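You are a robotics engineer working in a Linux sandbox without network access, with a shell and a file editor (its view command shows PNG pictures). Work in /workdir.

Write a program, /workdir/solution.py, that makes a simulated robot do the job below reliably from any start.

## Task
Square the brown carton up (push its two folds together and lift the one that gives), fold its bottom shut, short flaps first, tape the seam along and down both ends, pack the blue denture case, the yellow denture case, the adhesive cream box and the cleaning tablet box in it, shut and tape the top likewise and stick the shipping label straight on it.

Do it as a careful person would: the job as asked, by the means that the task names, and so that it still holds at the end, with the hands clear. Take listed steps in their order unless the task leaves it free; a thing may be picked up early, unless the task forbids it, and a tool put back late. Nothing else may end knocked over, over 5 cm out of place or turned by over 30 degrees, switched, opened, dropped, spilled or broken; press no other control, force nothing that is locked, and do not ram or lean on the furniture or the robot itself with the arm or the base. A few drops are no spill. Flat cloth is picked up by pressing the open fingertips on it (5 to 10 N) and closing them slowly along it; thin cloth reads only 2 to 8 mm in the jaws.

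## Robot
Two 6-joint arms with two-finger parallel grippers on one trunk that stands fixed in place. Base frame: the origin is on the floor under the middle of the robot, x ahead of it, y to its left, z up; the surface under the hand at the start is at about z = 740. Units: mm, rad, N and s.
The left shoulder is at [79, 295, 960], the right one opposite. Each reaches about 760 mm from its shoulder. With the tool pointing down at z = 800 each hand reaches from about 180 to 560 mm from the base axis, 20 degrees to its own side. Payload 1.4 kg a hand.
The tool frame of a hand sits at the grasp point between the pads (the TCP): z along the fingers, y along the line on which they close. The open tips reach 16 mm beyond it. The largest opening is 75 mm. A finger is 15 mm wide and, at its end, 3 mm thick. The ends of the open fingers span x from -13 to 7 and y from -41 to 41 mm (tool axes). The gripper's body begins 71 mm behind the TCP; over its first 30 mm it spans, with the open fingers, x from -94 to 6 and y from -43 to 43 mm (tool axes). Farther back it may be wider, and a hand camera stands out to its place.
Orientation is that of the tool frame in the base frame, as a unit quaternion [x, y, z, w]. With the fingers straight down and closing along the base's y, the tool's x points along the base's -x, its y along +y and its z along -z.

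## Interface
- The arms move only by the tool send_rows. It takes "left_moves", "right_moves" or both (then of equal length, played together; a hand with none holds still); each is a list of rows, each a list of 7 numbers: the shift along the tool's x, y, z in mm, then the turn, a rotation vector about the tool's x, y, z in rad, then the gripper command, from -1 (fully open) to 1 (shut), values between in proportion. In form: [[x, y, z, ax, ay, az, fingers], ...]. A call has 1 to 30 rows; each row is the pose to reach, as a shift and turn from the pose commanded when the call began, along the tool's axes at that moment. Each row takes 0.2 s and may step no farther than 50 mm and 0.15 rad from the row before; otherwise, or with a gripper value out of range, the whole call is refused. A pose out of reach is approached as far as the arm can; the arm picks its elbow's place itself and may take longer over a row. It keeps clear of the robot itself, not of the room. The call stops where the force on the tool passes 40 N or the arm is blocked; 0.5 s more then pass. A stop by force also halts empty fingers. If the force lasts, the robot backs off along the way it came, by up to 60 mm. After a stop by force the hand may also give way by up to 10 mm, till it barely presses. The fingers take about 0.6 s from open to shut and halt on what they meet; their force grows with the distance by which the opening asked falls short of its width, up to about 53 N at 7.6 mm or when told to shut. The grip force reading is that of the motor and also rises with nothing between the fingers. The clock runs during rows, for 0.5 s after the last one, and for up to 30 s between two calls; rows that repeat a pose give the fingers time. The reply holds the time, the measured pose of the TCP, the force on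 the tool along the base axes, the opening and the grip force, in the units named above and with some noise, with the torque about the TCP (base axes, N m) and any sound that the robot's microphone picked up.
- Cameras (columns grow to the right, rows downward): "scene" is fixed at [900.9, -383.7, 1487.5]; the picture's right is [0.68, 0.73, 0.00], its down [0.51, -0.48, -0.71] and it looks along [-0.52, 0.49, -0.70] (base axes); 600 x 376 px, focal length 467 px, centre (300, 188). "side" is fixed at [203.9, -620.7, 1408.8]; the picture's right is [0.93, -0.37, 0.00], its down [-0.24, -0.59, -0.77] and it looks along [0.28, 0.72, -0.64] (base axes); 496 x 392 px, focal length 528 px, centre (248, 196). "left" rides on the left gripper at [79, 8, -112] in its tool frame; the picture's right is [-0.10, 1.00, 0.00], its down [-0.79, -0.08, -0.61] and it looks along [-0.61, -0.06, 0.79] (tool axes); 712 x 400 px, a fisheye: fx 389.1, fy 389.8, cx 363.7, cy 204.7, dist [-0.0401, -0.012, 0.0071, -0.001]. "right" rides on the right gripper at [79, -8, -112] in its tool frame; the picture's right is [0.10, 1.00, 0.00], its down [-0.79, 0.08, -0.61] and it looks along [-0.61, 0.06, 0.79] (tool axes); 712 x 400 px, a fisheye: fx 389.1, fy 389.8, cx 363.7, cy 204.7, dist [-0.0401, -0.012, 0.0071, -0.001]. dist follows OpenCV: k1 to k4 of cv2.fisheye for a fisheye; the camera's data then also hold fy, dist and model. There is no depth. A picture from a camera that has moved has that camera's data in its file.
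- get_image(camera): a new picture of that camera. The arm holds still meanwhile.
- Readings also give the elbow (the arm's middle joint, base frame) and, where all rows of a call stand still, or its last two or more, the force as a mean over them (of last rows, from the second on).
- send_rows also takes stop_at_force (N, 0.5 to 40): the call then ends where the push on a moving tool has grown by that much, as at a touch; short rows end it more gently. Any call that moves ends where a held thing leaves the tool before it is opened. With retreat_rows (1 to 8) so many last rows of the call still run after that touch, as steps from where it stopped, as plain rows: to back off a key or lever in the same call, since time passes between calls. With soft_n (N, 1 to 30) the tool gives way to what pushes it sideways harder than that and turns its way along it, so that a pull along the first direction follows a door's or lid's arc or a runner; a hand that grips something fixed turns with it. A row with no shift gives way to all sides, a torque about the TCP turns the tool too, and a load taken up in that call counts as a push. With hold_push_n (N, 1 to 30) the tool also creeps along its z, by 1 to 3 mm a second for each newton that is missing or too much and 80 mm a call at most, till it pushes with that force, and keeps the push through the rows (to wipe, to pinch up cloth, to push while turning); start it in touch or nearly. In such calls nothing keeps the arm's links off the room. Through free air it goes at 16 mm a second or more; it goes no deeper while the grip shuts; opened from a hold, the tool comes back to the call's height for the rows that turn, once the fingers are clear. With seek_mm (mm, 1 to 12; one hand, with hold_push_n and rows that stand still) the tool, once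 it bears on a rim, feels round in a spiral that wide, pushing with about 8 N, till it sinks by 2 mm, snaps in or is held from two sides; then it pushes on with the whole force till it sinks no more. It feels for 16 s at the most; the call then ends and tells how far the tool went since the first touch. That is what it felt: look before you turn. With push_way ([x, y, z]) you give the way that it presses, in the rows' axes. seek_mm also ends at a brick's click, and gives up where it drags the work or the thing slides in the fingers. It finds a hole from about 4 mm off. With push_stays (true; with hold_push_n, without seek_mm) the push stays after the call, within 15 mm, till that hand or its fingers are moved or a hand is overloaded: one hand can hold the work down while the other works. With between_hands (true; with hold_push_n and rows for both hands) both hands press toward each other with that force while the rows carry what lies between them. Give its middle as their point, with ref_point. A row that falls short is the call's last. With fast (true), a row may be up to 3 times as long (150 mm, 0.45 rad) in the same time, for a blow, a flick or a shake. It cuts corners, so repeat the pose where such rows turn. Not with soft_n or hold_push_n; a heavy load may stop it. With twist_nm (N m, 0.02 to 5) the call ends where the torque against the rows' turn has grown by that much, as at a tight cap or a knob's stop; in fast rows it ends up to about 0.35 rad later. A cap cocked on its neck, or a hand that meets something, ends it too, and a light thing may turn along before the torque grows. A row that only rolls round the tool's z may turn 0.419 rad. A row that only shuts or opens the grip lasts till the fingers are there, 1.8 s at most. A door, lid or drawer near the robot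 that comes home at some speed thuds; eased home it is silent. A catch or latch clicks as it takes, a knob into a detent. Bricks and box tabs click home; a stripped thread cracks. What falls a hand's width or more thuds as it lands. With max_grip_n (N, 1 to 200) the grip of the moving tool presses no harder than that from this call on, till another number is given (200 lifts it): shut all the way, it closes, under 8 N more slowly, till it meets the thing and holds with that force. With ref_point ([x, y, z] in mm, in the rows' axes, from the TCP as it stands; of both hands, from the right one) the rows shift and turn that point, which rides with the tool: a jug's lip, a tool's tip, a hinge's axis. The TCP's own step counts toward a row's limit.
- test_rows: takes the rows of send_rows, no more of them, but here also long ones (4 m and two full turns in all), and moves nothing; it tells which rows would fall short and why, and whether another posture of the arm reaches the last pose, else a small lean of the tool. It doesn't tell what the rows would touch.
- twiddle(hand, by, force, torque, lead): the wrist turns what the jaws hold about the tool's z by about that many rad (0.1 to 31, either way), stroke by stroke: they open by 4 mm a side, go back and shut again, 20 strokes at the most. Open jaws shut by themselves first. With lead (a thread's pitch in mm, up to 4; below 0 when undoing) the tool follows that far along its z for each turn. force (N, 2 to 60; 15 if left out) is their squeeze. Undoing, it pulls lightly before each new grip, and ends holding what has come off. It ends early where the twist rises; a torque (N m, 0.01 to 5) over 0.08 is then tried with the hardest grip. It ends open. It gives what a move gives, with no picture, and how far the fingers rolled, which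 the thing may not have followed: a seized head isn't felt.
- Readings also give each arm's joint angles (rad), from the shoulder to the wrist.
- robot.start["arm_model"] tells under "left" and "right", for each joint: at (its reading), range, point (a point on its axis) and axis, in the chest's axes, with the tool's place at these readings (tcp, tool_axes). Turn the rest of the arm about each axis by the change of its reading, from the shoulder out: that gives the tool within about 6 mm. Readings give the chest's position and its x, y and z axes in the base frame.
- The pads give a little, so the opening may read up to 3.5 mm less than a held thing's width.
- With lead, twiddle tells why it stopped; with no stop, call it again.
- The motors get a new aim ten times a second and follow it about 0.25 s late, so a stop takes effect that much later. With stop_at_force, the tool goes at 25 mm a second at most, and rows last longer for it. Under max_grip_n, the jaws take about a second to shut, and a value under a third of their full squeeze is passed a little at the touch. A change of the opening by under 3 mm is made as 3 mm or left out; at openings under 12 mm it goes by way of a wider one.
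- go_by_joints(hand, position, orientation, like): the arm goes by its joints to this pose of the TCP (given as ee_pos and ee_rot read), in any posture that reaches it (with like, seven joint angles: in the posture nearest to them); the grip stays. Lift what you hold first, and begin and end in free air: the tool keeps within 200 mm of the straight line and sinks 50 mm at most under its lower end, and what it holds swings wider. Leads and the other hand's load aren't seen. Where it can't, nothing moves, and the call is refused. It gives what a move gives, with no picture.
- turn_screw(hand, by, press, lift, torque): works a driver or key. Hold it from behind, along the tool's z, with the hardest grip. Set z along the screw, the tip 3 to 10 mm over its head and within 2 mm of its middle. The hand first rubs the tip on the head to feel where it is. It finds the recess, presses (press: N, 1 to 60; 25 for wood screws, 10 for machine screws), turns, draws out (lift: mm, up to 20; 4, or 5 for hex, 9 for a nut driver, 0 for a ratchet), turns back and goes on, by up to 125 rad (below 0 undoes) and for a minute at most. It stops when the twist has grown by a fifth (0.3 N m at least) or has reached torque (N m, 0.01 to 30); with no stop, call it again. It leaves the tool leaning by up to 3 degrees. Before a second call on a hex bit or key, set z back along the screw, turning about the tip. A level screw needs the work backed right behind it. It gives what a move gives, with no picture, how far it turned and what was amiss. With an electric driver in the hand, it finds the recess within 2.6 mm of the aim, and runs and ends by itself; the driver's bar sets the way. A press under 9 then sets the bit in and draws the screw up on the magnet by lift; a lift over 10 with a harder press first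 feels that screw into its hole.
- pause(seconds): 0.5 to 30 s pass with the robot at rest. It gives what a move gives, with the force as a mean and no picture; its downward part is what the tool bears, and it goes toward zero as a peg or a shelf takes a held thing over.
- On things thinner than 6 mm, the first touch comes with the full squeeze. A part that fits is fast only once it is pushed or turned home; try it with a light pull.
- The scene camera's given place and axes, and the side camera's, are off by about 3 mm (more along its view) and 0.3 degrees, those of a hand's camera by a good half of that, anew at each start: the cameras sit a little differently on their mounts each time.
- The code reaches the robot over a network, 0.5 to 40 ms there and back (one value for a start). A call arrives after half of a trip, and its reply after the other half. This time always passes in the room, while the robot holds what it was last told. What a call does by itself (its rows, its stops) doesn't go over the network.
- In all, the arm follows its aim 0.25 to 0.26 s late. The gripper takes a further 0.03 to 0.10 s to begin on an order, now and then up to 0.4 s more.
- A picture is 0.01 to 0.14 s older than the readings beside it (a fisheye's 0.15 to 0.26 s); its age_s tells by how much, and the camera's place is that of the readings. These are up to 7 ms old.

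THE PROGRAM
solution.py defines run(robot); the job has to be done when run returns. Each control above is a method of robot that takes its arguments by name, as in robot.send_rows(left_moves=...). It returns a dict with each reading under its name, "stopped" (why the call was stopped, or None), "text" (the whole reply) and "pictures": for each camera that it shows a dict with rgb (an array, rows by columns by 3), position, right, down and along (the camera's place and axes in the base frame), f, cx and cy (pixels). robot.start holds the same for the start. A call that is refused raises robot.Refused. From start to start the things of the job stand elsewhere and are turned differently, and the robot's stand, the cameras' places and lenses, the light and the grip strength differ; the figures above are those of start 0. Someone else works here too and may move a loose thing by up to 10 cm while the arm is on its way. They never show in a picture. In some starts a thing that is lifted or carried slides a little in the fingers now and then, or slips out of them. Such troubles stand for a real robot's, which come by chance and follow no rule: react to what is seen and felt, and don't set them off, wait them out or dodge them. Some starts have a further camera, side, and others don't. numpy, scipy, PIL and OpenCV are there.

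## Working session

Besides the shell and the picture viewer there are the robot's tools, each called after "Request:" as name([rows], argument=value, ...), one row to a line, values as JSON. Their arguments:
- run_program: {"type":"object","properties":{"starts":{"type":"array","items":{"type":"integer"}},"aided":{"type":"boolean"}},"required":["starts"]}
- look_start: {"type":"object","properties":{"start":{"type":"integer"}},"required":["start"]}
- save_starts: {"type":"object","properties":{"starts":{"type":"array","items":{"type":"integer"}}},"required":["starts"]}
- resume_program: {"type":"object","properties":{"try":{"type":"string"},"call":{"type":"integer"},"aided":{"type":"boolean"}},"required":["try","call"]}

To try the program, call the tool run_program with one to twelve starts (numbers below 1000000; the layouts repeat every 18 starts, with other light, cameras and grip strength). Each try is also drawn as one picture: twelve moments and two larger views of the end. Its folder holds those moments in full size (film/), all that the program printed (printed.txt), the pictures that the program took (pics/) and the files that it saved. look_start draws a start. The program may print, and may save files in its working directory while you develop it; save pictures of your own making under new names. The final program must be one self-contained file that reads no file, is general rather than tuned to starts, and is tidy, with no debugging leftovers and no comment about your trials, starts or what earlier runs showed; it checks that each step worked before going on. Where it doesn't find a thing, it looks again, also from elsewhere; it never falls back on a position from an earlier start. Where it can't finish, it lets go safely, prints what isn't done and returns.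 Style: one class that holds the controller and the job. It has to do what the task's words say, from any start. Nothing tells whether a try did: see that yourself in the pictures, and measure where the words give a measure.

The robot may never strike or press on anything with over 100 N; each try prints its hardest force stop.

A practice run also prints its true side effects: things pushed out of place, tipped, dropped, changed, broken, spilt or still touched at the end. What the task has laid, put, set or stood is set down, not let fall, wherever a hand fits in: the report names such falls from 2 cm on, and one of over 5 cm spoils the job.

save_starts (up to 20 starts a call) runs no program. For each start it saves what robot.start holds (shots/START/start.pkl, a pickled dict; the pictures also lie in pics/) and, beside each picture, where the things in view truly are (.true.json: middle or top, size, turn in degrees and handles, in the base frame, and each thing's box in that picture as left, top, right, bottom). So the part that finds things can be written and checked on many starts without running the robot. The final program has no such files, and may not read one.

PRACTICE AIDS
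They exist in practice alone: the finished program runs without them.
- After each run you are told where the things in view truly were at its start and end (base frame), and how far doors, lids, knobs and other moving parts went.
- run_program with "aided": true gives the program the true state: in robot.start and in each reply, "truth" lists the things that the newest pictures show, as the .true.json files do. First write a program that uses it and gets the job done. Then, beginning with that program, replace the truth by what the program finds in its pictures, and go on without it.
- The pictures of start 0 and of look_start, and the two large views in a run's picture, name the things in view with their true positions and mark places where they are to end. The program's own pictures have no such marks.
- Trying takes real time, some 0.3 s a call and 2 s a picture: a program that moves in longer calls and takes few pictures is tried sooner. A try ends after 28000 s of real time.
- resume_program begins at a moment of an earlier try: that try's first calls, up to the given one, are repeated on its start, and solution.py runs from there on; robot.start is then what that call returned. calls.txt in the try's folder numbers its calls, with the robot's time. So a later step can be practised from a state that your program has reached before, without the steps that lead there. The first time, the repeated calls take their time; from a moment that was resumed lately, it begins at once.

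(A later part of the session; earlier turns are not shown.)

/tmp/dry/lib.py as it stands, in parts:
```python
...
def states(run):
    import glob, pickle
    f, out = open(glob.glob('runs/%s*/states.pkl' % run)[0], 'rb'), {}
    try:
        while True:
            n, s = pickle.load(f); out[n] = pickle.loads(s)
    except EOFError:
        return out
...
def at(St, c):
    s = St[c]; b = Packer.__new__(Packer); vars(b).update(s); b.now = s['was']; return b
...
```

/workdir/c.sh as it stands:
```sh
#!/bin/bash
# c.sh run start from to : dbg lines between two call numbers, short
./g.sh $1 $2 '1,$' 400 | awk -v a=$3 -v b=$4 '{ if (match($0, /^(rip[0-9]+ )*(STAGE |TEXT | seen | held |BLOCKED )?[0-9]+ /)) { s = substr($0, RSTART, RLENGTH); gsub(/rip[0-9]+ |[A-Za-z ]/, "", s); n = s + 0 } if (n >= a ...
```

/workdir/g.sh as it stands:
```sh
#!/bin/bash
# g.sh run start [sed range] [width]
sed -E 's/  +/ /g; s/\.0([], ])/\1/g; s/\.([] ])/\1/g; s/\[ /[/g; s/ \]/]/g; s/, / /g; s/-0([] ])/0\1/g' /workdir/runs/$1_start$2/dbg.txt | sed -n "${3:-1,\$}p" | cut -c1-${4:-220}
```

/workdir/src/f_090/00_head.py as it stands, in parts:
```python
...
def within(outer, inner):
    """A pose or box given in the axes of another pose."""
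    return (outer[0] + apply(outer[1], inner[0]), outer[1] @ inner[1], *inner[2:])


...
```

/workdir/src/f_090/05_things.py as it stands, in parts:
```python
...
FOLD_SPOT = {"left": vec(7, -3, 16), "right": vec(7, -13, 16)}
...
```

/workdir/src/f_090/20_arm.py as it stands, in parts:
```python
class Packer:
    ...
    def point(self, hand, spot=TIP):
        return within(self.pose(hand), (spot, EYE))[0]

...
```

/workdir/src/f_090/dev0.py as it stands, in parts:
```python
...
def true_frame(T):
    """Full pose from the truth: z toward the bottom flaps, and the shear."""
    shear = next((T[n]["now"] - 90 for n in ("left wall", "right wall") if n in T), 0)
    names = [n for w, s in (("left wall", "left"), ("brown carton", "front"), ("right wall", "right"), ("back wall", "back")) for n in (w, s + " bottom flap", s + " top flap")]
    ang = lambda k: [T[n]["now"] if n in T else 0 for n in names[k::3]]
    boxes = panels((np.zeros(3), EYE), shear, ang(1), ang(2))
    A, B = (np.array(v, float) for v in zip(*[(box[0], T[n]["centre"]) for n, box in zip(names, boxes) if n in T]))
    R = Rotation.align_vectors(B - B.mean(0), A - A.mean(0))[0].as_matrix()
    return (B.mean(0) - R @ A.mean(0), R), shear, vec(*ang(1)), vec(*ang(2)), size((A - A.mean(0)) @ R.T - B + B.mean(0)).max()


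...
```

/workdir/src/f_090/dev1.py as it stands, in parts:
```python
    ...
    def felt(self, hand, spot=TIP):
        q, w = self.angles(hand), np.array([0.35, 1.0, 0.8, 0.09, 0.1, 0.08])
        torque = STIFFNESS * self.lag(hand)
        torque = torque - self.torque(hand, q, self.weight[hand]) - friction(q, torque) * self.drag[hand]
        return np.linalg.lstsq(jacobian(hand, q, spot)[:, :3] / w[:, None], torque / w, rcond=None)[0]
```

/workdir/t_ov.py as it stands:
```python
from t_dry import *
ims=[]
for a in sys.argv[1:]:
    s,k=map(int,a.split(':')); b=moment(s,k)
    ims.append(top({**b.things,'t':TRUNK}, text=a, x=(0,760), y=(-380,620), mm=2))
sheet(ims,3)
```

```bash
cd /workdir; ./c.sh 090 93 95 260 170 | head -90
```

```text
 seen 97 carton q95 [364 149 746] -76 err [1 -1 0] [0 0 0] shear -88 +0 flaps [0 0 0 0] [0 0 0 0]
own [1 6.3] [0.3 11.6]
raised -0.3 0.6 [-2.2 -1.6 -0.3] [1.6 2.3 0.6]
112 2 8 N gap 324 lw=2 [302 211 814] -75 t0 |l [38 156 3] e [-3 -2 0] 1 F [0 -5 3] |r [19 -167 10] e [2 -2 0] 1 F [1 10 -1]
113 2 10 N gap 323.7 lw=2 [301 216 814] -72 t0 |l [34 165 3] e [2 0 0] 1 F [0 -9 -1] |r [30 -159 10] e [-2 6 0] 1 F [0 10 0]
114 14 10 N gap 324.1 lw=2 [297 220 818] -74 t3 |l [34 165 3] e [2 0 0] 1 F [0 -9 -1] |r [24 -158 28] e [-8 3 -11] 2 F [0 10 1]
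115 18 15 N gap 318 lw=18 [301 216 814] -72 t0 |l [34 165 3] e [2 0 0] 0 F [-1 -13 0] |r [33 -150 50] e [1 9 1] 2 F [-1 14 1]
116 25 15 N gap 313.4 lw=26 [301 216 814] -72 t0 |l [33 165 3] e [1 0 0] 0 F [-1 -13 0] |r [34 -141 69] e [2 11 5] 2 F [-1 14 -2]
117 40 8 N gap 302.8 lw=43 [302 215 814] -71 t0 |l [33 166 3] e [1 1 0] 0 F [-1 -7 0] |r [36 -121 102] e [4 12 7] 3 F [-1 8 -2]
118 50 6 N gap 289.7 lw=56 [302 214 814] -71 t1 |l [34 166 3] e [1 1 0] 0 F [-1 -5 0] |r [35 -98 123] e [3 17 10] 4 F [0 5 -2]
119 60 3 N gap 280.1 lw=64 [301 215 814] -72 t1 |l [34 167 3] e [2 2 0] 1 F [-1 -3 -1] |r [32 -82 131] e [0 13 5] 2 F [0 3 -1]
127 slid lw=61 [337 108 818] -71 t3 |l [37 59 12] e [-2 0 0] 1 F [0 -4 3] |r [34 -203 124] e [2 -3 0] 1 F [0 4 -3]
132 upright lw=112 [337 99 821] -71 t4 |l [35 54 14] e [-4 -4 2] 1 F [-1 1 4] |r [31 -94 139] e [-1 16 1] 3 F [0 0 -4]
136 over lw=135 [336 95 813] -72 t0 |r [39 -46 99] e [7 -15 3] 2 F [0 2 -6]
MOVED 138 brown carton [-81 -87 -14] -23 [323 277]
 seen 144 carton q65 [291 -38 829] -96 err [89 159 -16] [0 10 24] shear -2.2 +2 flaps [1 0 0 1] [-1 0 0 -1]
 seen 151 carton q72 [291 -38 829] -96 err [12 -2 -17] [-6 10 84] shear -2.2 -9 flaps [1 0 0 0] [-1 0 0 0]
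STAGE 151 225s the carton doesn't come square
squaring [38 33.8 2.5 19.9 3 -22 20 19.5] -132.5
travel right -13 [51 -5 -5]
STAGE 151 225s TROUBLE the right arm finds no way
 seen 162 carton q73 [291 -38 829] -96 err [-4 4 -16] [1 10 7] shear -2.3 +4 flaps [1 0 0 1] [-1 0 0 -1]
 seen 162 gun q95
STAGE 162 244s gun rest [-4.5 267.7 -37.8] 29
 seen 165 gun q93 [1.4 -0.4 0.6]
170 at gun lw=87 [-181 -458 131] t11 |l [-61 -16 -18] e [-1 1 5] 0 F [0 0 -4]
STAGE 184 273s the carton doesn't stand on its end
travel right -6 [45 -7 -5]
TEXT 188 right hand out of reach approached as far as the arm can: row 1 (row 1: the arm would meet the robot's body; short by 10 mm and 0 rad)
BLOCKED 189 0.0
189 in t14 |r [177 -48 895] e [0 0 0] 0 F [-3 -3 1]
190 hoist bbf=-9 lw=104 t1 |r [208 -16 916] e [0 8 14] 3 F [2 1 -5]
191 hoist bbf=-9 Ftf=9 lw=107 t14 |r [251 -15 956] e [0 8 16] 3 F [2 1 -3]
192 hoist bbf=-11 lw=108 [326 -32 889] -94 t27 |r [297 -13 992] e [6 10 14] 3 F [-1 -1 -3]
MOVED 193 brown carton [-6 2 -19] 0 [478 224]
193 hoist bbf=-39 Ftf=7 t16 |r [274 -33 997] e [1 -10 -7] 2 F [-2 -1 -2]
MOVED 194 brown carton [-29 2 -3] 2 [477 250]
194 hoist bbf=-55 [271 -19 863] -92 t15 |r [255 -29 1002] e [1 -6 -4] 2 F [-2 0 0]
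MOVED 195 brown carton [4 -11 9] 5 [474 239]
195 hoist bbf=-59 lw=112 rtf=-2 [286 -38 875] -87 t21 |r [290 -10 1002] e [-12 12 13] 5 F [0 -1 -3]
196 hoist bbf=-82 Ftf=18 lw=121 rtf=-7 t16 |r [329 -14 975] e [-18 8 6] 5 F [2 -2 -6]
197 hoist bbf=-106 Ftf=16 lw=125 rtf=-7 t13 |r [347 -24 948] e [-41 -3 7] 11 F [5 -2 -8]
MOVED 200 brown carton [-24 -5 -44] 1 [561 276]
 seen 206 carton q74 [356 -104 829] 96 err [-40 -12 30] [16 -87 8] shear -1.6 +4 flaps [1 0 -1 0] [36 32 57 -52]
STAGE 206 316s the long flaps don't stay folded
STAGE 206 316s the short flaps don't stay folded
station [389.5 41 24.9 0] -4.4
 [35 35 -24 35]
STAGE 206 316s the carton doesn't get to its place
set [389.5 41 24.9] right 8.6
STAGE 211 330s TROUBLE a flap isn't in the jaws
 seen 223 carton q69 [367 -101 829] 97 err [-50 -16 30] [17 -86 6] shear -3.5 +6 flaps [1 0 -1 0] [36 32 57 -52]
 seen 230 carton q57 [367 -101 829] 97 err [-50 -16 30] [17 -86 6] shear -3.5 +6 flaps [1 0 -1 0] [36 32 57 -52]
 seen 237 carton q76 [367 -101 829] 97 err [8 -28 30] [80 -55 75] shear -3.5 -6 flaps [1 0 -1 7] [23 65 31 -112]
 seen 237 gun q96
STAGE 237 364s the long flaps don't stay folded
STAGE 237 364s the short flaps don't stay folded
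station [389.5 41 24.9 0] -4.4
 [35 35 -24 35]
STAGE 237 364s the carton doesn't get to its place
set [389.5 41 24.9] right -150.9
travel right -33 [41 -16 -14]
STAGE 238 370s TROUBLE the right arm finds no way
 seen 249 carton q60 [367 -101 829] 97 err [8 -28 30] [80 -55 75] shear -3.5 -6 flaps [1 0 -1 0] [23 65 31 -104]
 seen 256 carton q56 [367 -101 829] 97 err [8 -28 30] [80 -55 75] shear -3.5 -6 flaps [1 0 -1 0] [23 65 31 -104]
```

```bash
cd /workdir; ./c.sh 090 93 80 97 200 | grep -E "squaring|STAGE"; ls runs 2>/dev/null | tail -3; ls -d *090* */*090* 2>/dev/null | head -3; cat t_pic.py; cat t_w.py; cat f/dev1.py
```

```text
STAGE 90 136s the carton doesn't come square
squaring [32.2 5.2 4.7 110 13.5 -26.1 26.4 20] 5.9
090_start93
090_start97
090_start99
runs/090_start100
runs/090_start102
runs/090_start103
"""t_pic.py cols scale run:call[:x0,y0,x1,y1] ... pictures by call number"""
import sys,glob,cv2,numpy as np
ims=[]
for a in sys.argv[3:]:
    run,n,*crop=a.split(':'); calls=[int(l.split()[0]) for l in open('runs/%s/calls.txt'%run) if 'get_image' in l]
    im=cv2.imread(sorted(glob.glob('runs/%s/pics/*.png'%run),key=lambda p:int(p.split('/')[-1].split('_')[0]))[calls.index(int(n))-len(calls)])
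    if crop:
        x0,y0,x1,y1=map(int,crop[0].split(',')); im=cv2.resize(im[y0:y1,x0:x1],None,fx=400/(y1-y0),fy=400/(y1-y0),interpolation=cv2.INTER_CUBIC)
    ims.append(im)
cols=int(sys.argv[1]); h,w=max(i.shape[0] for i in ims),max(i.shape[1] for i in ims); out=np.zeros((h*-(-len(ims)//cols),w*cols,3),np.uint8)
for k,i in enumerate(ims): out[k//cols*h:k//cols*h+i.shape[0],k%cols*w:k%cols*w+i.shape[1]]=i
cv2.imwrite('v/a.png',cv2.resize(out,None,fx=float(sys.argv[2]),fy=float(sys.argv[2]),interpolation=cv2.INTER_AREA))
"""t_w.py run hand calls...: nearest things to the arm"""
from t_dry import *
St=states(sys.argv[1]); h=sys.argv[2]
for c in map(int,sys.argv[3:]):
    b=at(St,c); o=b.now[h+'_opening']; print(c,'other %d'%sphere_gap(b.spheres(h,b.pose(h),o),b.standing(OTHER[h]))[0],end=' '); why(b,h,b.pose(h),o)

    def noted(self, name, arguments):
        self.calls = getattr(self, "calls", 0) + 1
        pickle.dump((self.calls, pickle.dumps({"was": {k: v for k, v in self.now.items() if k not in ("pictures", "text")}, **{k: v for k, v in vars(self).items() if k not in ("robot", "now", "views", "was") and not callable(v)}})), STATES)
        STATES.flush()
        for t in self.now.get("truth") or []:
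            old = EVER.get(t["name"])
            if old and size(vec(*t["centre"]) - old["centre"]) > 12 and "label" not in t["name"].split()[1:] and "door" not in t["name"] and not any(n and n in t["name"] for n in (*self.held.values(), *self.load)) \
                    and ("carton" not in t["name"] or min(size(self.reading(h)[0] - t["centre"]) for h in HANDS) > 230 and name != "get_image"):
                say("MOVED", self.calls, t["name"], vec(*t["centre"]) - old["centre"], round(t["yaw"] - old["yaw"]), [round(size(self.reading(h)[0] - old["centre"])) for h in HANDS])
            TRUTH[t["name"].replace("brown carton ", "")] = EVER[t["name"].replace("brown carton ", "")] = t
        extra = [l for l in self.now["text"].split("\n") if l and not l.startswith(("time", "left_", "right_", "chest", "left joints", "right joints", "stops so far", "hardest press"))]
        if extra == ["heard: rip"]:
            print("rip%d" % self.calls, end=" ", file=DBG, flush=True)
        elif extra and name != "get_image":
            say("TEXT", self.calls, *extra)

    def show(self, tag="", hands="", ref=None):
        T = {t["name"].replace("brown carton ", ""): t for t in self.now.get("truth") or []}
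        out = [self.calls, tag] + ["".join(w[0] for w in n.split()).replace("f", "F", n.startswith("front")) + "=%d" % t["now"] for n, t in sorted(T.items())
                                   if "now" in t and "door" not in n and "back wall" != n != "right wall" and abs(t["now"]) > 1.5]
        if "inside" in T:
            out += [T["inside"]["top"], "%d" % T["inside"]["yaw"]]
        elif ref is not None:
            out += [((vec(*T[n]["centre"]) - ref[0]) @ ref[1]).round() for n in ("back wall", "brown carton") if n in T][:1]
        if "brown carton" in T:
            out += ["t%d" % T["brown carton"]["tilt"]]
        for h in HANDS:
            if h[0] in hands:
                p, R = self.pose(h)
                spot = self.push[h][1]
                G = EYE if ref is None else ref[1]
                out += ["|" + h[0], ((self.point(h, spot) - (0 if ref is None else ref[0])) @ G).round() + 0, "e", ((self.point(h, spot) - within(self.goal[h], (spot, EYE))[0]) @ G).round() + 0,
                        round(size(spun(R @ self.goal[h][1].T))), "F", (self.felt(h, spot) @ G).round() + 0]
        say(*out)

    def peek(self, *cameras):
        for camera in cameras or ("side", "scene"):
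            if camera in self.robot.start["pictures"] or camera != "side" or True:
                try:
                    self.call("get_image", camera=camera)
                except self.robot.Refused:
                    pass

    def stage(self, text):
        say("STAGE", getattr(self, "calls", 0), "%ds" % self.now["time"], text)

    def restore(self):
        vars(self).update(pickle.loads(SAVED))

    def lab(self, tag, ref):
        self.peek("side", "right")
        t = TRUTH.get("shipping label")
        if t: say("   label", (vec(*t["centre"]) - ref[0]) @ ref[1], wrap(t["yaw"] - heading(ref[1][:, 0]), 90), {k: v for k, v in t.items() if k in ("tilt", "foot_top_z", "size")})
        self.show(tag, "r", ref)

    def keep(self, view):
        if type(self.robot).__name__ == "Fake": return
        with open("views.pkl", "ab") as f:
            pickle.dump({**{k: v for k, v in view.items() if k not in ("planes", "rgb", "clear", "clear nearby")}, "png": cv2.imencode(".png", view["rgb"])[1], "clear": cv2.imencode(".png", view["clear"])[1],
                         "call": getattr(self, "calls", 0), "truth": self.now.get("truth")}, f)

    def judge(self, name, quality):
        T, out = TRUTH, []
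        try:
            if name == "flat":
                f = T["front bottom flap"]; v = unit(vec(*f["axis"]) * (1, 1, 0)); u = np.cross(v, EZ); c = vec(*f["pivot"]) + 48 * u - 70 * v
                out = [placing(self.at["carton"]) - vec(*c[:2], heading(u))]
            elif name == "carton":
                out = carton_error(T, self.at["carton"], self.shear, self.upper)
            else:
                t = T[{"label": "shipping label", "gun": "red tape gun"}.get(name, name)]
                e = placing(self.at[name]) - vec(*t["centre"][:2], t["yaw"]); e[2] = wrap(e[2], 90); out = [e]
        except (KeyError, ValueError) as e:
            pass
        say("  seen", self.calls if hasattr(self, "calls") else 0, name[:6], "q%d" % (100 * quality), *out)

    def felt(self, hand, spot=TIP):
        q, w = self.angles(hand), np.array([0.35, 1.0, 0.8, 0.09, 0.1, 0.08])
        torque = STIFFNESS * self.lag(hand)
        torque = torque - self.torque(hand, q, self.weight[hand]) - friction(q, torque) * self.drag[hand]
        return np.linalg.lstsq(jacobian(hand, q, spot)[:, :3] / w[:, None], torque / w, rcond=None)[0]
```

```bash
cd /workdir; cat t_dry.py
```

```text
"""Plans the whole job on true layouts, with an ideal robot and perfect sight."""
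from lib import *
import time
def ideal(s):
    b = layout(s); r = b.robot
    b.spot = lambda name, v: b.put(name, b.at[name]) or True; b.look = lambda *a: [{'clear nearby': 0}] * 2; r.text = 'heard: rip'; b.noted = lambda *a: setattr(b, 'calls', 0)
    b.spot_carton = lambda v: True; b.fit = lambda name, model, guess, *a: (vec(*guess), 0.6); b.show = b.lab = b.peek = lambda *a: None
    def square(h):
        flat = flat_under(*b.at['carton'][0][:2], heading(-b.at['carton'][1][:, 2])); _, place, slide, _ = b.plan_squaring(flat); b.shear = 0
        b.put_carton(lying(within(place, (-slide * EY, EYE)), 90))
    b.square = square; tape = b.tape; b.tape = lambda: tape() + 10
    for n in GOODS: S.EVER[n] = dict(centre=np.zeros(3), tilt=0)
    b.point = lambda hand, spot=TIP: within(b.goal[hand], (spot, EYE))[0]; b.behind = lambda h: 0; b.correct = lambda h: None; b.press = lambda *a: None
    return b
def dry(s, first=1, last=11):
    b = ideal(s)
    for k in range(first, min(last, 10)):
        pickle.dump({k: v for k, v in vars(b).items() if not callable(v)}, open('/workdir/dry/%d_%d.pkl' % (s, k), 'wb'))
        S.FIRST, S.LAST = k, k + 1 + (k == 9 and last > 10); b.work()
    return b
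def moment(s, k):
    b = ideal(s); vars(b).update(pickle.load(open('/workdir/dry/%d_%d.pkl' % (s, k), 'rb'))); return b
def why(b, hand, path, opening, without=(), extra={}):
    sp = b.spheres(hand, path, opening); q = motor_angles(hand, rows(path), b.error[hand])[0]
    out = {'margin': (sp[2].min(), q[sp[2].argmin()].round()), 'table': ((sp[0][..., 2] - sp[1]).min() - TABLE, '')}
    for n, bs in {**b.things, 'trunk': TRUNK, **extra}.items():
        if bs and n not in without:
            g = np.array([box_gap(sp, x) for x in bs]); k = np.unravel_index(g.argmin(), g.shape); out[n] = (g.min(), 'box %d row %d sph %d' % (k[0], k[-2], k[-1]))
    print(hand, *['%s %.1f %s;' % (n[:8], *v) for n, v in sorted(out.items(), key=lambda t: t[1][0])[:5]])
if __name__ == '__main__':
    for s in map(int, sys.argv[1:]):
        t = time.time(); print('start', s); b = dry(s); print(round(time.time() - t), 's real', round(b.robot.t), 's sim')
```

```bash
cd /workdir; grep -n "get_image" runs/090_start93/calls.txt | sed -n 36,46p | cut -c1-80; python3 - <<'E'
from t_dry import *
St=states('090_start93')
for c in range(131,140):
    b=at(St,c); T={t['name'].replace('brown carton ',''):t for t in b.now.get('truth') or []}
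    print(c, b.now['time'], 'R',b.point('right',FOLD_SPOT['right']).round(), 'goal',within(b.goal['right'],(FOLD_SPOT['right'],EYE))[0].round(), 'F',b.felt('right').round(), 'L', b.point('left').round(), {n:(np.round(t['centre']).tolist(),round(t['yaw']),round(t.get('now',0)),round(t.get('tilt',0))) for n,t in T.items() if n in('brown carton','left wall')})
E
python3 t_pic.py 3 0.6 090_start93:141 090_start93:142 090_start93:143 2>&1 | tail -1
```

```text
142:142 219.3 s get_image
143:143 219.3 s get_image
144:144 219.4 s get_image
148:148 225.7 s get_image
149:149 225.8 s get_image
150:150 225.8 s get_image
151:151 225.8 s get_image
152:152 233.7 s get_image
153:153 233.7 s get_image
159:159 244.7 s get_image
160:160 244.7 s get_imageTraceback (most recent call last):
  File "<stdin>", line 5, in <module>
KeyError: 'yaw'
```

View /workdir/v/a.png

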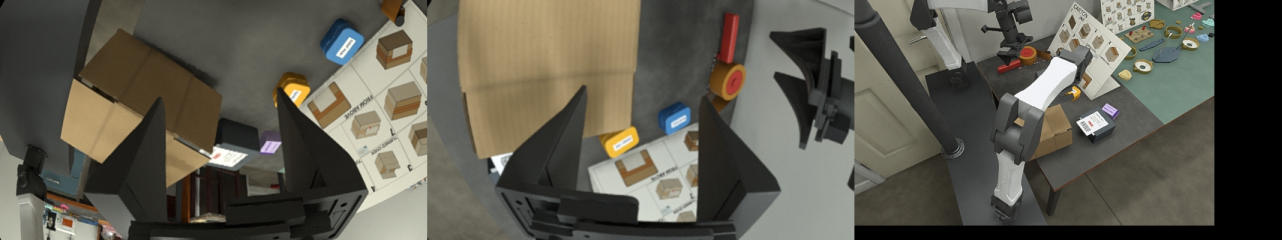

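```bash
cd /workdir; python3 - <<'E'
from t_dry import *
St=states('090_start93')
for c in range(131,145):
    b=at(St,c); T={t['name'].replace('brown carton ',''):t for t in b.now.get('truth') or []}
    print(c, b.now['time'], 'R',b.point('right',FOLD_SPOT['right']).round(), 'goal',within(b.goal['right'],(FOLD_SPOT['right'],EYE))[0].round(), 'F',b.felt('right').round(), 'L', b.point('left').round(), {n[:5]:(np.round(t['centre']).tolist(),round(t.get('yaw',0)),round(t.get('now',0)),round(t.get('tilt',0))) for n,t in T.items() if n in('brown carton','left wall')})
print([ (t['name'],t.get('size'),t['centre']) for t in b.now['truth'] if 'cream' in t['name'] or t['name']=='brown carton'])
E
sed -n 130,140p runs/090_start93/calls.txt | cut -c1-100
for s in 90 91 92 97 99 100 103 105 107; do grep -E " over | upright " runs/090_start$s/dbg.txt | cut -c1-150; done
```

```text
131 187.3 R [437.  52. 884.] goal [440.  41. 880.] F [-1.  1. -3.] L [383. 223. 752.] {'brown': ([375.0, 121.0, 747.0], -71, 0, 3), 'left ': ([342.0, 217.0, 825.0], 0, 98, 0)}
132 188.0 R [426.  79. 879.] goal [433.  64. 878.] F [-0.  0. -4.] L [383. 221. 754.] {'brown': ([375.0, 118.0, 749.0], -71, 0, 4), 'left ': ([336.0, 229.0, 825.0], 0, 112, 0)}
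133 188.8 R [431.  76. 880.] goal [433.  64. 878.] F [ 1. -1. -5.] L [382. 219. 755.] {'brown': ([375.0, 117.0, 750.0], -71, 0, 5), 'left ': ([336.0, 227.0, 826.0], 0, 111, 0)}
134 192.3 R [430.  70. 875.] goal [433.  64. 878.] F [ 0. -1. -4.] L [367. 284. 968.] {'brown': ([380.0, 98.0, 742.0], -72, 0, 0), 'left ': ([342.0, 217.0, 807.0], 0, 113, 0)}
135 195.0 R [419. 128. 840.] goal [407. 139. 837.] F [-0.  3. -6.] L [367. 284. 968.] {'brown': ([376.0, 108.0, 742.0], -72, 0, 0), 'left ': ([330.0, 247.0, 792.0], 0, 135, 0)}
136 207.6 R [418. 128. 839.] goal [407. 139. 837.] F [-0.  3. -6.] L [367. 284. 968.] {'brown': ([376.0, 108.0, 742.0], -72, 0, 0), 'left ': ([330.0, 247.0, 792.0], 0, 135, 0)}
137 212.1 R [441.  30. 933.] goal [444.  29. 939.] F [ 0. -0.  0.] L [367. 284. 968.] {'brown': ([385.0, 49.0, 773.0], -73, 0, 19), 'left ': ([350.0, 163.0, 807.0], 0, 94, 0)}
138 214.3 R [ 301.  -19. 1008.] goal [ 301.  -19. 1010.] F [-0. -1.  1.] L [367. 284. 968.] {'brown': ([304.0, -38.0, 759.0], -96, 0, 10), 'left ': ([302.0, 59.0, 827.0], 0, 88, 0)}
139 218.2 R [ 301.  -19. 1008.] goal [ 301.  -19. 1010.] F [-0. -1.  1.] L [300. 222. 985.] {'brown': ([304.0, -38.0, 759.0], -96, 0, 10), 'left ': ([301.0, 58.0, 828.0], 0, 88, 0)}
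140 219.2 R [ 301.  -19. 1008.] goal [ 301.  -19. 1010.] F [-0. -1.  1.] L [300. 222. 985.] {'brown': ([304.0, -38.0, 759.0], -96, 0, 10), 'left ': ([301.0, 58.0, 828.0], 0, 88, 0)}
141 219.2 R [ 301.  -19. 1008.] goal [ 301.  -19. 1010.] F [-0. -1.  1.] L [300. 222. 985.] {'left ': ([301.0, 58.0, 828.0], 0, 88, 0)}
142 219.2 R [ 301.  -19. 1008.] goal [ 301.  -19. 1010.] F [-0. -1.  1.] L [300. 222. 985.] {'left ': ([301.0, 58.0, 828.0], 0, 88, 0)}
143 219.2 R [ 301.  -19. 1008.] goal [ 301.  -19. 1010.] F [-0. -1.  1.] L [300. 222. 985.] {'left ': ([301.0, 58.0, 828.0], 0, 88, 0)}
144 219.2 R [ 301.  -19. 1008.] goal [ 301.  -19. 1010.] F [-0. -1.  1.] L [300. 222. 985.] {'left ': ([301.0, 58.0, 828.0], 0, 88, 0)}
[]
130 186.6 s send_rows
131 187.3 s send_rows
132 188.0 s send_rows
133 188.8 s send_rows
134 192.3 s send_rows
135 195.0 s send_rows
136 207.6 s pause
137 212.1 s send_rows
138 214.3 s send_rows
139 218.2 s send_rows
140 219.2 s pause
130 upright lw=117 [413.0, 43.0, 822.0] -89 t6 |l [-21.  47.  18.] e [ -6. -12.   4.] 3 F [0. 0. 2.] |r [-25. -91. 137.] e [-4. 19. -2.] 3 F [ 0.  0. 
134 over lw=135 [414.0, 46.0, 813.0] -88 t0 |r [ -3. -43. 107.] e [ 18. -12.   9.] 4 F [ 1.  3. -8.]
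135 upright lw=107 [416.0, 63.0, 819.0] -77 t3 |l [-10.  56.  12.] e [-3. -3.  0.] 1 F [ 0. -1.  1.] |r [ -11. -101.  139.] e [3. 9. 3.] 2 F [-1.  1. 
139 over lw=135 [415.0, 67.0, 813.0] -77 t0 |r [-14. -37. 104.] e [ 0. -6.  9.] 0 F [ 1.  2. -8.]
133 upright ltf=3 lw=99 [304.0, 74.0, 815.0] -106 t1 |l [ 37. 106.  12.] e [-1.  0. -1.] 0 F [ 0. -2. -1.] |r [ 30. -58. 141.] e [-1.  5.  2.] 2 F [0.
137 over btf=2 Ftf=2 lw=135 [308.0, 73.0, 818.0] -105 t3 |r [27. 18. 98.] e [-3.  1.  0.] 1 F [ 1.  1. -4.]
132 upright lw=108 [421.0, -18.0, 821.0] -80 t4 |l [ 5. 52. 16.] e [-2. -6.  3.] 1 F [ 0. -2.  1.] |r [   2. -103.  141.] e [2. 8. 3.] 1 F [ 0.  1. -4
136 over lw=135 [420.0, -14.0, 813.0] -79 t0 |r [ -1. -40. 105.] e [-1. -9.  9.] 1 F [ 2.  2. -8.]
218 upright bbf=7 ltf=2 lw=108 [-10.  67. 140.] t1 |l [  6. 133.  13.] e [-2. -1. -1.] 1 F [ 0. -1.  0.] |r [ -1. -36. 132.] e [-2. -1. -5.] 1 F [ 0. 
222 over bbf=6 lw=135 [-32. 143. 104.] t0 |r [ 5. 42. 98.] e [ 4. -2.  2.] 1 F [ 0.  3. -7.]
133 upright lw=110 [443.0, 45.0, 820.0] -93 t4 |l [-18.  53.  14.] e [-2. -5.  1.] 1 F [ 0. -1.  2.] |r [ -21. -100.  141.] e [ 1. 11.  2.] 2 F [-1.  
137 over lw=135 [443.0, 52.0, 813.0] -92 t0 |r [-22. -37. 106.] e [ 0. -6.  9.] 1 F [ 0.  2. -8.]
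131 upright lw=109 [365.0, 31.0, 820.0] -86 t4 |l [ 6. 94. 14.] e [ 0. -4.  1.] 1 F [-1. -1.  2.] |r [ -3. -58. 141.] e [-1. 12.  2.] 2 F [ 0.  1. -4.
135 over lw=135 [366.0, 28.0, 813.0] -86 t0 |r [  9.  -4. 107.] e [ 10. -14.   9.] 3 F [ 0.  3. -9.]
130 upright lw=115 [369.0, 79.0, 822.0] -80 t5 |l [ 4. 73. 16.] e [-3. -6.  3.] 2 F [ 0. -2.  1.] |r [ -3. -70. 137.] e [-3. 20. -1.] 4 F [-1. -1. -4.
134 over lw=135 [368.0, 86.0, 813.0] -79 t0 |r [ -1. -18. 106.] e [-1. -8.  9.] 1 F [ 2.  2. -9.]
133 upright ltf=3 lw=118 [293.0, 26.0, 823.0] -82 t6 |l [16. 52. 19.] e [ -3. -10.   7.] 3 F [0. 1. 3.] |r [ 10. -87. 138.] e [-2. 20. -1.] 4 F [-1.  
137 over lw=135 [301.0, 35.0, 813.0] -84 t0 |r [ 18. -41. 108.] e [  6. -14.  10.] 3 F [  1.   3. -12.]
131 upright lw=113 [361.0, -36.0, 822.0] -99 t5 |l [-12.  69.  16.] e [-8. -9.  1.] 3 F [ 0. -1.  1.] |r [-12. -80. 141.] e [-2. 12.  1.] 3 F [ 0.  1.
135 over lw=135 [367.0, -26.0, 813.0] -99 t0 |r [  1. -19. 107.] e [12. -7.  8.] 3 F [ 0.  3. -9.]
```

```bash
cd /workdir; ./c.sh 090 102 85 200 170 | head -60; grep -E "STAGE|pinch|^    |TEXT" runs/090_start102/dbg.txt | cut -c1-190 | sed -n 1,60p
```

```text
 seen 90 label q91 [3.6 0 0.3]
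 seen 90 gun q94 [-0.2 6.4 1.9]
 seen 90 blue d q99 [1.9 1.4 -1.5]
 seen 90 yellow q96 [1.5 0.6 -0.9]
 seen 90 cleani q99 [0.9 -0.7 -0.7]
 seen 90 adhesi q99 [1.7 0.1 -0.5]
 seen 90 carton q100 [324 321 746] -59 err [0 1 0] [0 0 -1] shear -88 +0 flaps [0 0 0 0] [0 0 0 0]
STAGE 90 140s the carton doesn't come square
squaring [21.1 22.3 -7 164 3 -29.5 35.8 23.4] -22.3
 seen 97 carton q86 [324 321 746] -59 err [2 0 0] [0 0 -1] shear -88 +0 flaps [0 0 0 0] [0 0 0 0]
own [2 4.8] [-0.3 13.4]
raised 3.1 1.1 [-0.3 1.1 3.1] [-0.9 1.2 1.1]
112 2 8 N gap 324.9 lw=2 [250 362 814] -57 t0 |l [-15 158 7] e [1 0 1] 0 F [0 -7 -1] |r [29 -164 10] e [4 -3 0] 1 F [0 10 -1]
113 2 10 N gap 324.6 lw=2 [258 381 814] -63 t0 |l [9 165 7] e [-12 0 0] 3 F [2 -11 -2] |r [22 -159 10] e [1 6 -1] 1 F [-1 11 0]
114 14 10 N gap 324.6 lw=2 [253 385 818] -65 t2 |l [10 165 6] e [-11 0 0] 3 F [2 -11 -2] |r [11 -159 24] e [-10 2 -15] 2 F [-1 10 1]
115 18 15 N gap 322.7 lw=2 [253 391 823] -64 t6 |l [11 166 6] e [-10 1 0] 3 F [2 -15 -2] |r [18 -154 47] e [-3 4 -2] 0 F [0 16 -1]
116 21 17 N gap 321.8 lw=2 [254 395 827] -63 t9 |l [13 167 6] e [-8 2 0] 2 F [2 -17 -2] |r [25 -150 62] e [4 6 7] 2 F [0 18 -2]
117 24 20 N gap 321.1 lw=2 [255 397 830] -62 t11 |l [13 167 6] e [-8 2 0] 2 F [2 -20 -2] |r [30 -147 73] e [9 6 11] 3 F [0 21 -4]
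118 27 23 N gap 319.3 lw=2 [255 399 831] -62 t12 |l [13 166 6] e [-8 1 0] 2 F [2 -22 -2] |r [31 -144 78] e [10 5 9] 3 F [-1 24 -4]
119 28 26 N gap 195.6 bbf=-4 lbf=13 lw=117 [283 313 834] -64 t2 |l [2 112 19] e [-19 -53 13] 12 F [1 -12 6] |r [-4 -27 156] e [-25 121 84] 22 F [-4 11 -2]
TEXT 120 stopped in row 1 (right hand): the force on the tool passed its limit at 40 N (the readings are from after the stop); the commanded pose is now the measured one
122 60 3 N gap 195.8 lw=117 [272 326 830] -71 t7 |l [8 111 11] e [0 0 0] 0 F [1 1 2] |r [-12 -32 143] e [0 0 0] 0 F [-1 0 2]
 seen 130 carton q84 [314 337 810] -71 err [2 1 0] [0 0 0] shear -18 +0 flaps [0 -1 1 1] [0 1 -1 -1]
STAGE 130 193s the carton doesn't come square
squaring [12.2 34 -1.8 132.7 12.3 -29.2 39.8 20.5] -11.1
 seen 137 carton q84 [314 337 811] -70 err [-7 4 1] [0 0 -2] shear -18 +6 flaps [0 0 1 0] [0 0 -1 0]
own [-2.4 7.5] [-2.5 -0.1]
raised 2.7 [0.6 1 2.7]
152 78 1 N gap 257.2 lw=79 [265 348 814] -70 t0 |l [-21 161 6] e [0 0 0] 0 F [0 -1 -2] |r [-24 -59 139] e [0 5 3] 1 F [0 1 0]
153 60 3 N gap 249.7 lw=82 [-22 37 144] t0 |l [-2 152 6] e [-14 -13 0] 4 F [1 -1 -1] |r [4 -61 136] e [-8 34 16] 6 F [1 1 -1]
 seen 161 carton q87 [330 336 809] -72 err [-1 0 0] [0 0 -1] shear -20.3 +0 flaps [0 -1 1 1] [0 1 -1 -1]
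STAGE 161 233s the carton doesn't come square
squaring [0.1 27.3 -2.2 127.6 12.1 -30.2 38.7 20.3] -3.8
 seen 168 carton q88 [331 336 810] -72 err [-3 1 1] [0 0 -3] shear -20.3 +3 flaps [0 -1 1 0] [0 1 -1 0]
own [2 8.4] [-3.9 7.6]
raised 3.9 [-2.2 -1.3 2.4]
183 72 1 N gap 256.6 lw=78 [283 350 814] -71 t0 |l [-26 158 6] e [-3 -3 -1] 1 F [0 0 -1] |r [-29 -63 137] e [0 8 4] 1 F [0 1 -3]
184 60 3 N gap 250.4 lw=81 [-14 38 144] t0 |l [-10 154 7] e [-10 -11 -1] 3 F [0 -1 0] |r [-9 -60 136] e [-9 35 15] 7 F [0 0 -3]
 seen 192 carton q91 [345 337 808] -73 err [-4 -2 0] [0 0 -1] shear -23.1 +0 flaps [0 -1 1 1] [0 1 -1 -1]
STAGE 192 271s the carton doesn't come square
squaring [-11.4 17.7 -2.1 126.6 7.3 -30 35.6 20.7] -0.6
 seen 199 carton q90 [345 337 808] -73 err [-6 -3 0] [0 0 0] shear -23.1 +1 flaps [0 -1 1 1] [0 1 -1 -1]
own [3.7 9.2] [-3.7 7.9]
raised 2.8 [1.7 2.4 2.8]
STAGE 90 140s the carton doesn't come square
TEXT 120 stopped in row 1 (right hand): the force on the tool passed its limit at 40 N (the readings are from after the stop); the commanded pose is now the measured one
STAGE 130 193s the carton doesn't come square
STAGE 161 233s the carton doesn't come square
STAGE 192 271s the carton doesn't come square
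STAGE 241 341s gun rest [ 17.7 260.8 -39.7] 28
STAGE 263 371s the carton doesn't stand on its end
STAGE 286 405s the long flaps don't stay folded
STAGE 286 405s the short flaps don't stay folded
    [14.2 12.2 12.3 35. ]
STAGE 286 405s the carton doesn't get to its place
STAGE 304 438s the long flaps don't stay out
STAGE 348 524s long flaps
    [10.  12.3  9.8 35. ]
STAGE 406 597s hold
STAGE 429 624s take gun
STAGE 443 648s tape
TEXT 474 heard: snap
rip545 TEXT 548 heard: snap
STAGE 572 795s the carton doesn't turn over
pinch 30.1 [390.2 221.8  29.3  52.7 156.4  47.   92.3] -24.2
    -12.4 -11.8 143.3 12.8 -7.3
TEXT 575 left hand out of reach, approached as far as the arm can: row 5 (row 5: the arm would meet the robot's body; short by 4.0 mm and 0.052 rad)
TEXT 577 left hand out of reach, approached as far as the arm can: row 3 (row 3: the arm would meet the robot's body; short by 5.0 mm and 0.07 rad)
STAGE 578 813s TROUBLE the left arm is stopped on its way
TEXT 582 left hand out of reach, approached as far as the arm can: row 1 (row 1: the arm would meet the robot's body; short by 11.0 mm and 0.0 rad)
STAGE 592 834s the carton doesn't turn over
pinch 29.5 [390.6 227.9  29.   56.  153.4  47.3  92. ] -24.2
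    -13.1 -13.6 143.2 14.6 -3.2
TEXT 595 left hand out of reach, approached as far as the arm can: row 4 (row 4: the arm would meet the robot's body; short by 4.0 mm and 0.052 rad)
TEXT 597 left hand out of reach, approached as far as the arm can: row 2 (row 2: the arm would meet the robot's body; short by 3.0 mm and 0.052 rad)
STAGE 598 851s TROUBLE the left arm is stopped on its way
TEXT 602 left hand out of reach, approached as far as the arm can: row 1 (row 1: the arm would meet the robot's body; short by 12.0 mm and 0.0 rad)
STAGE 612 872s the carton doesn't turn over
pinch 29.1 [392.  227.3  28.2  52.  154.9  49.1  92.7] -25.7
    -14.3 -14.7 143.3 14.2 -3.3
TEXT 615 left hand out of reach, approached as far as the arm can: row 7 (row 7: the arm would meet the robot's body; short by 5.0 mm and 0.087 rad)
TEXT 617 left hand out of reach, approached as far as the arm can: row 2 (row 2: the arm would meet the robot's body; short by 4.0 mm and 0.052 rad)
STAGE 618 890s TROUBLE the left arm is stopped on its way
TEXT 622 left hand out of reach, approached as far as the arm can: row 1 (row 1: the arm would meet the robot's body; short by 12.0 mm and 0.0 rad)
STAGE 632 911s the carton doesn't turn over
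pinch 29.9 [389.  228.7  28.4  55.3 153.2  48.8  92.5] -24.4
    -13.3 -12.9 143.1 14.6 -4.5
TEXT 635 left hand out of reach, approached as far as the arm can: row 3 (row 3: the arm would meet the robot's body; short by 4.0 mm and 0.052 rad)
TEXT 637 left hand out of reach, approached as far as the arm can: row 2 (row 2: the arm would meet the robot's body; short by 4.0 mm and 0.052 rad)
STAGE 638 928s TROUBLE the left arm is stopped on its way
TEXT 642 left hand out of reach, approached as far as the arm can: row 1 (row 1: the arm would meet the robot's body; short by 12.0 mm and 0.0 rad)
STAGE 645 935s FAILED the left arm is stopped on its way
STAGE 645 935s return gun
STAGE 674 975s END
```

```bash
cd /workdir; python3 t_ov.py 12:1 12:5 12:6 2>&1 | tail -1
```

```text
(no output)
```

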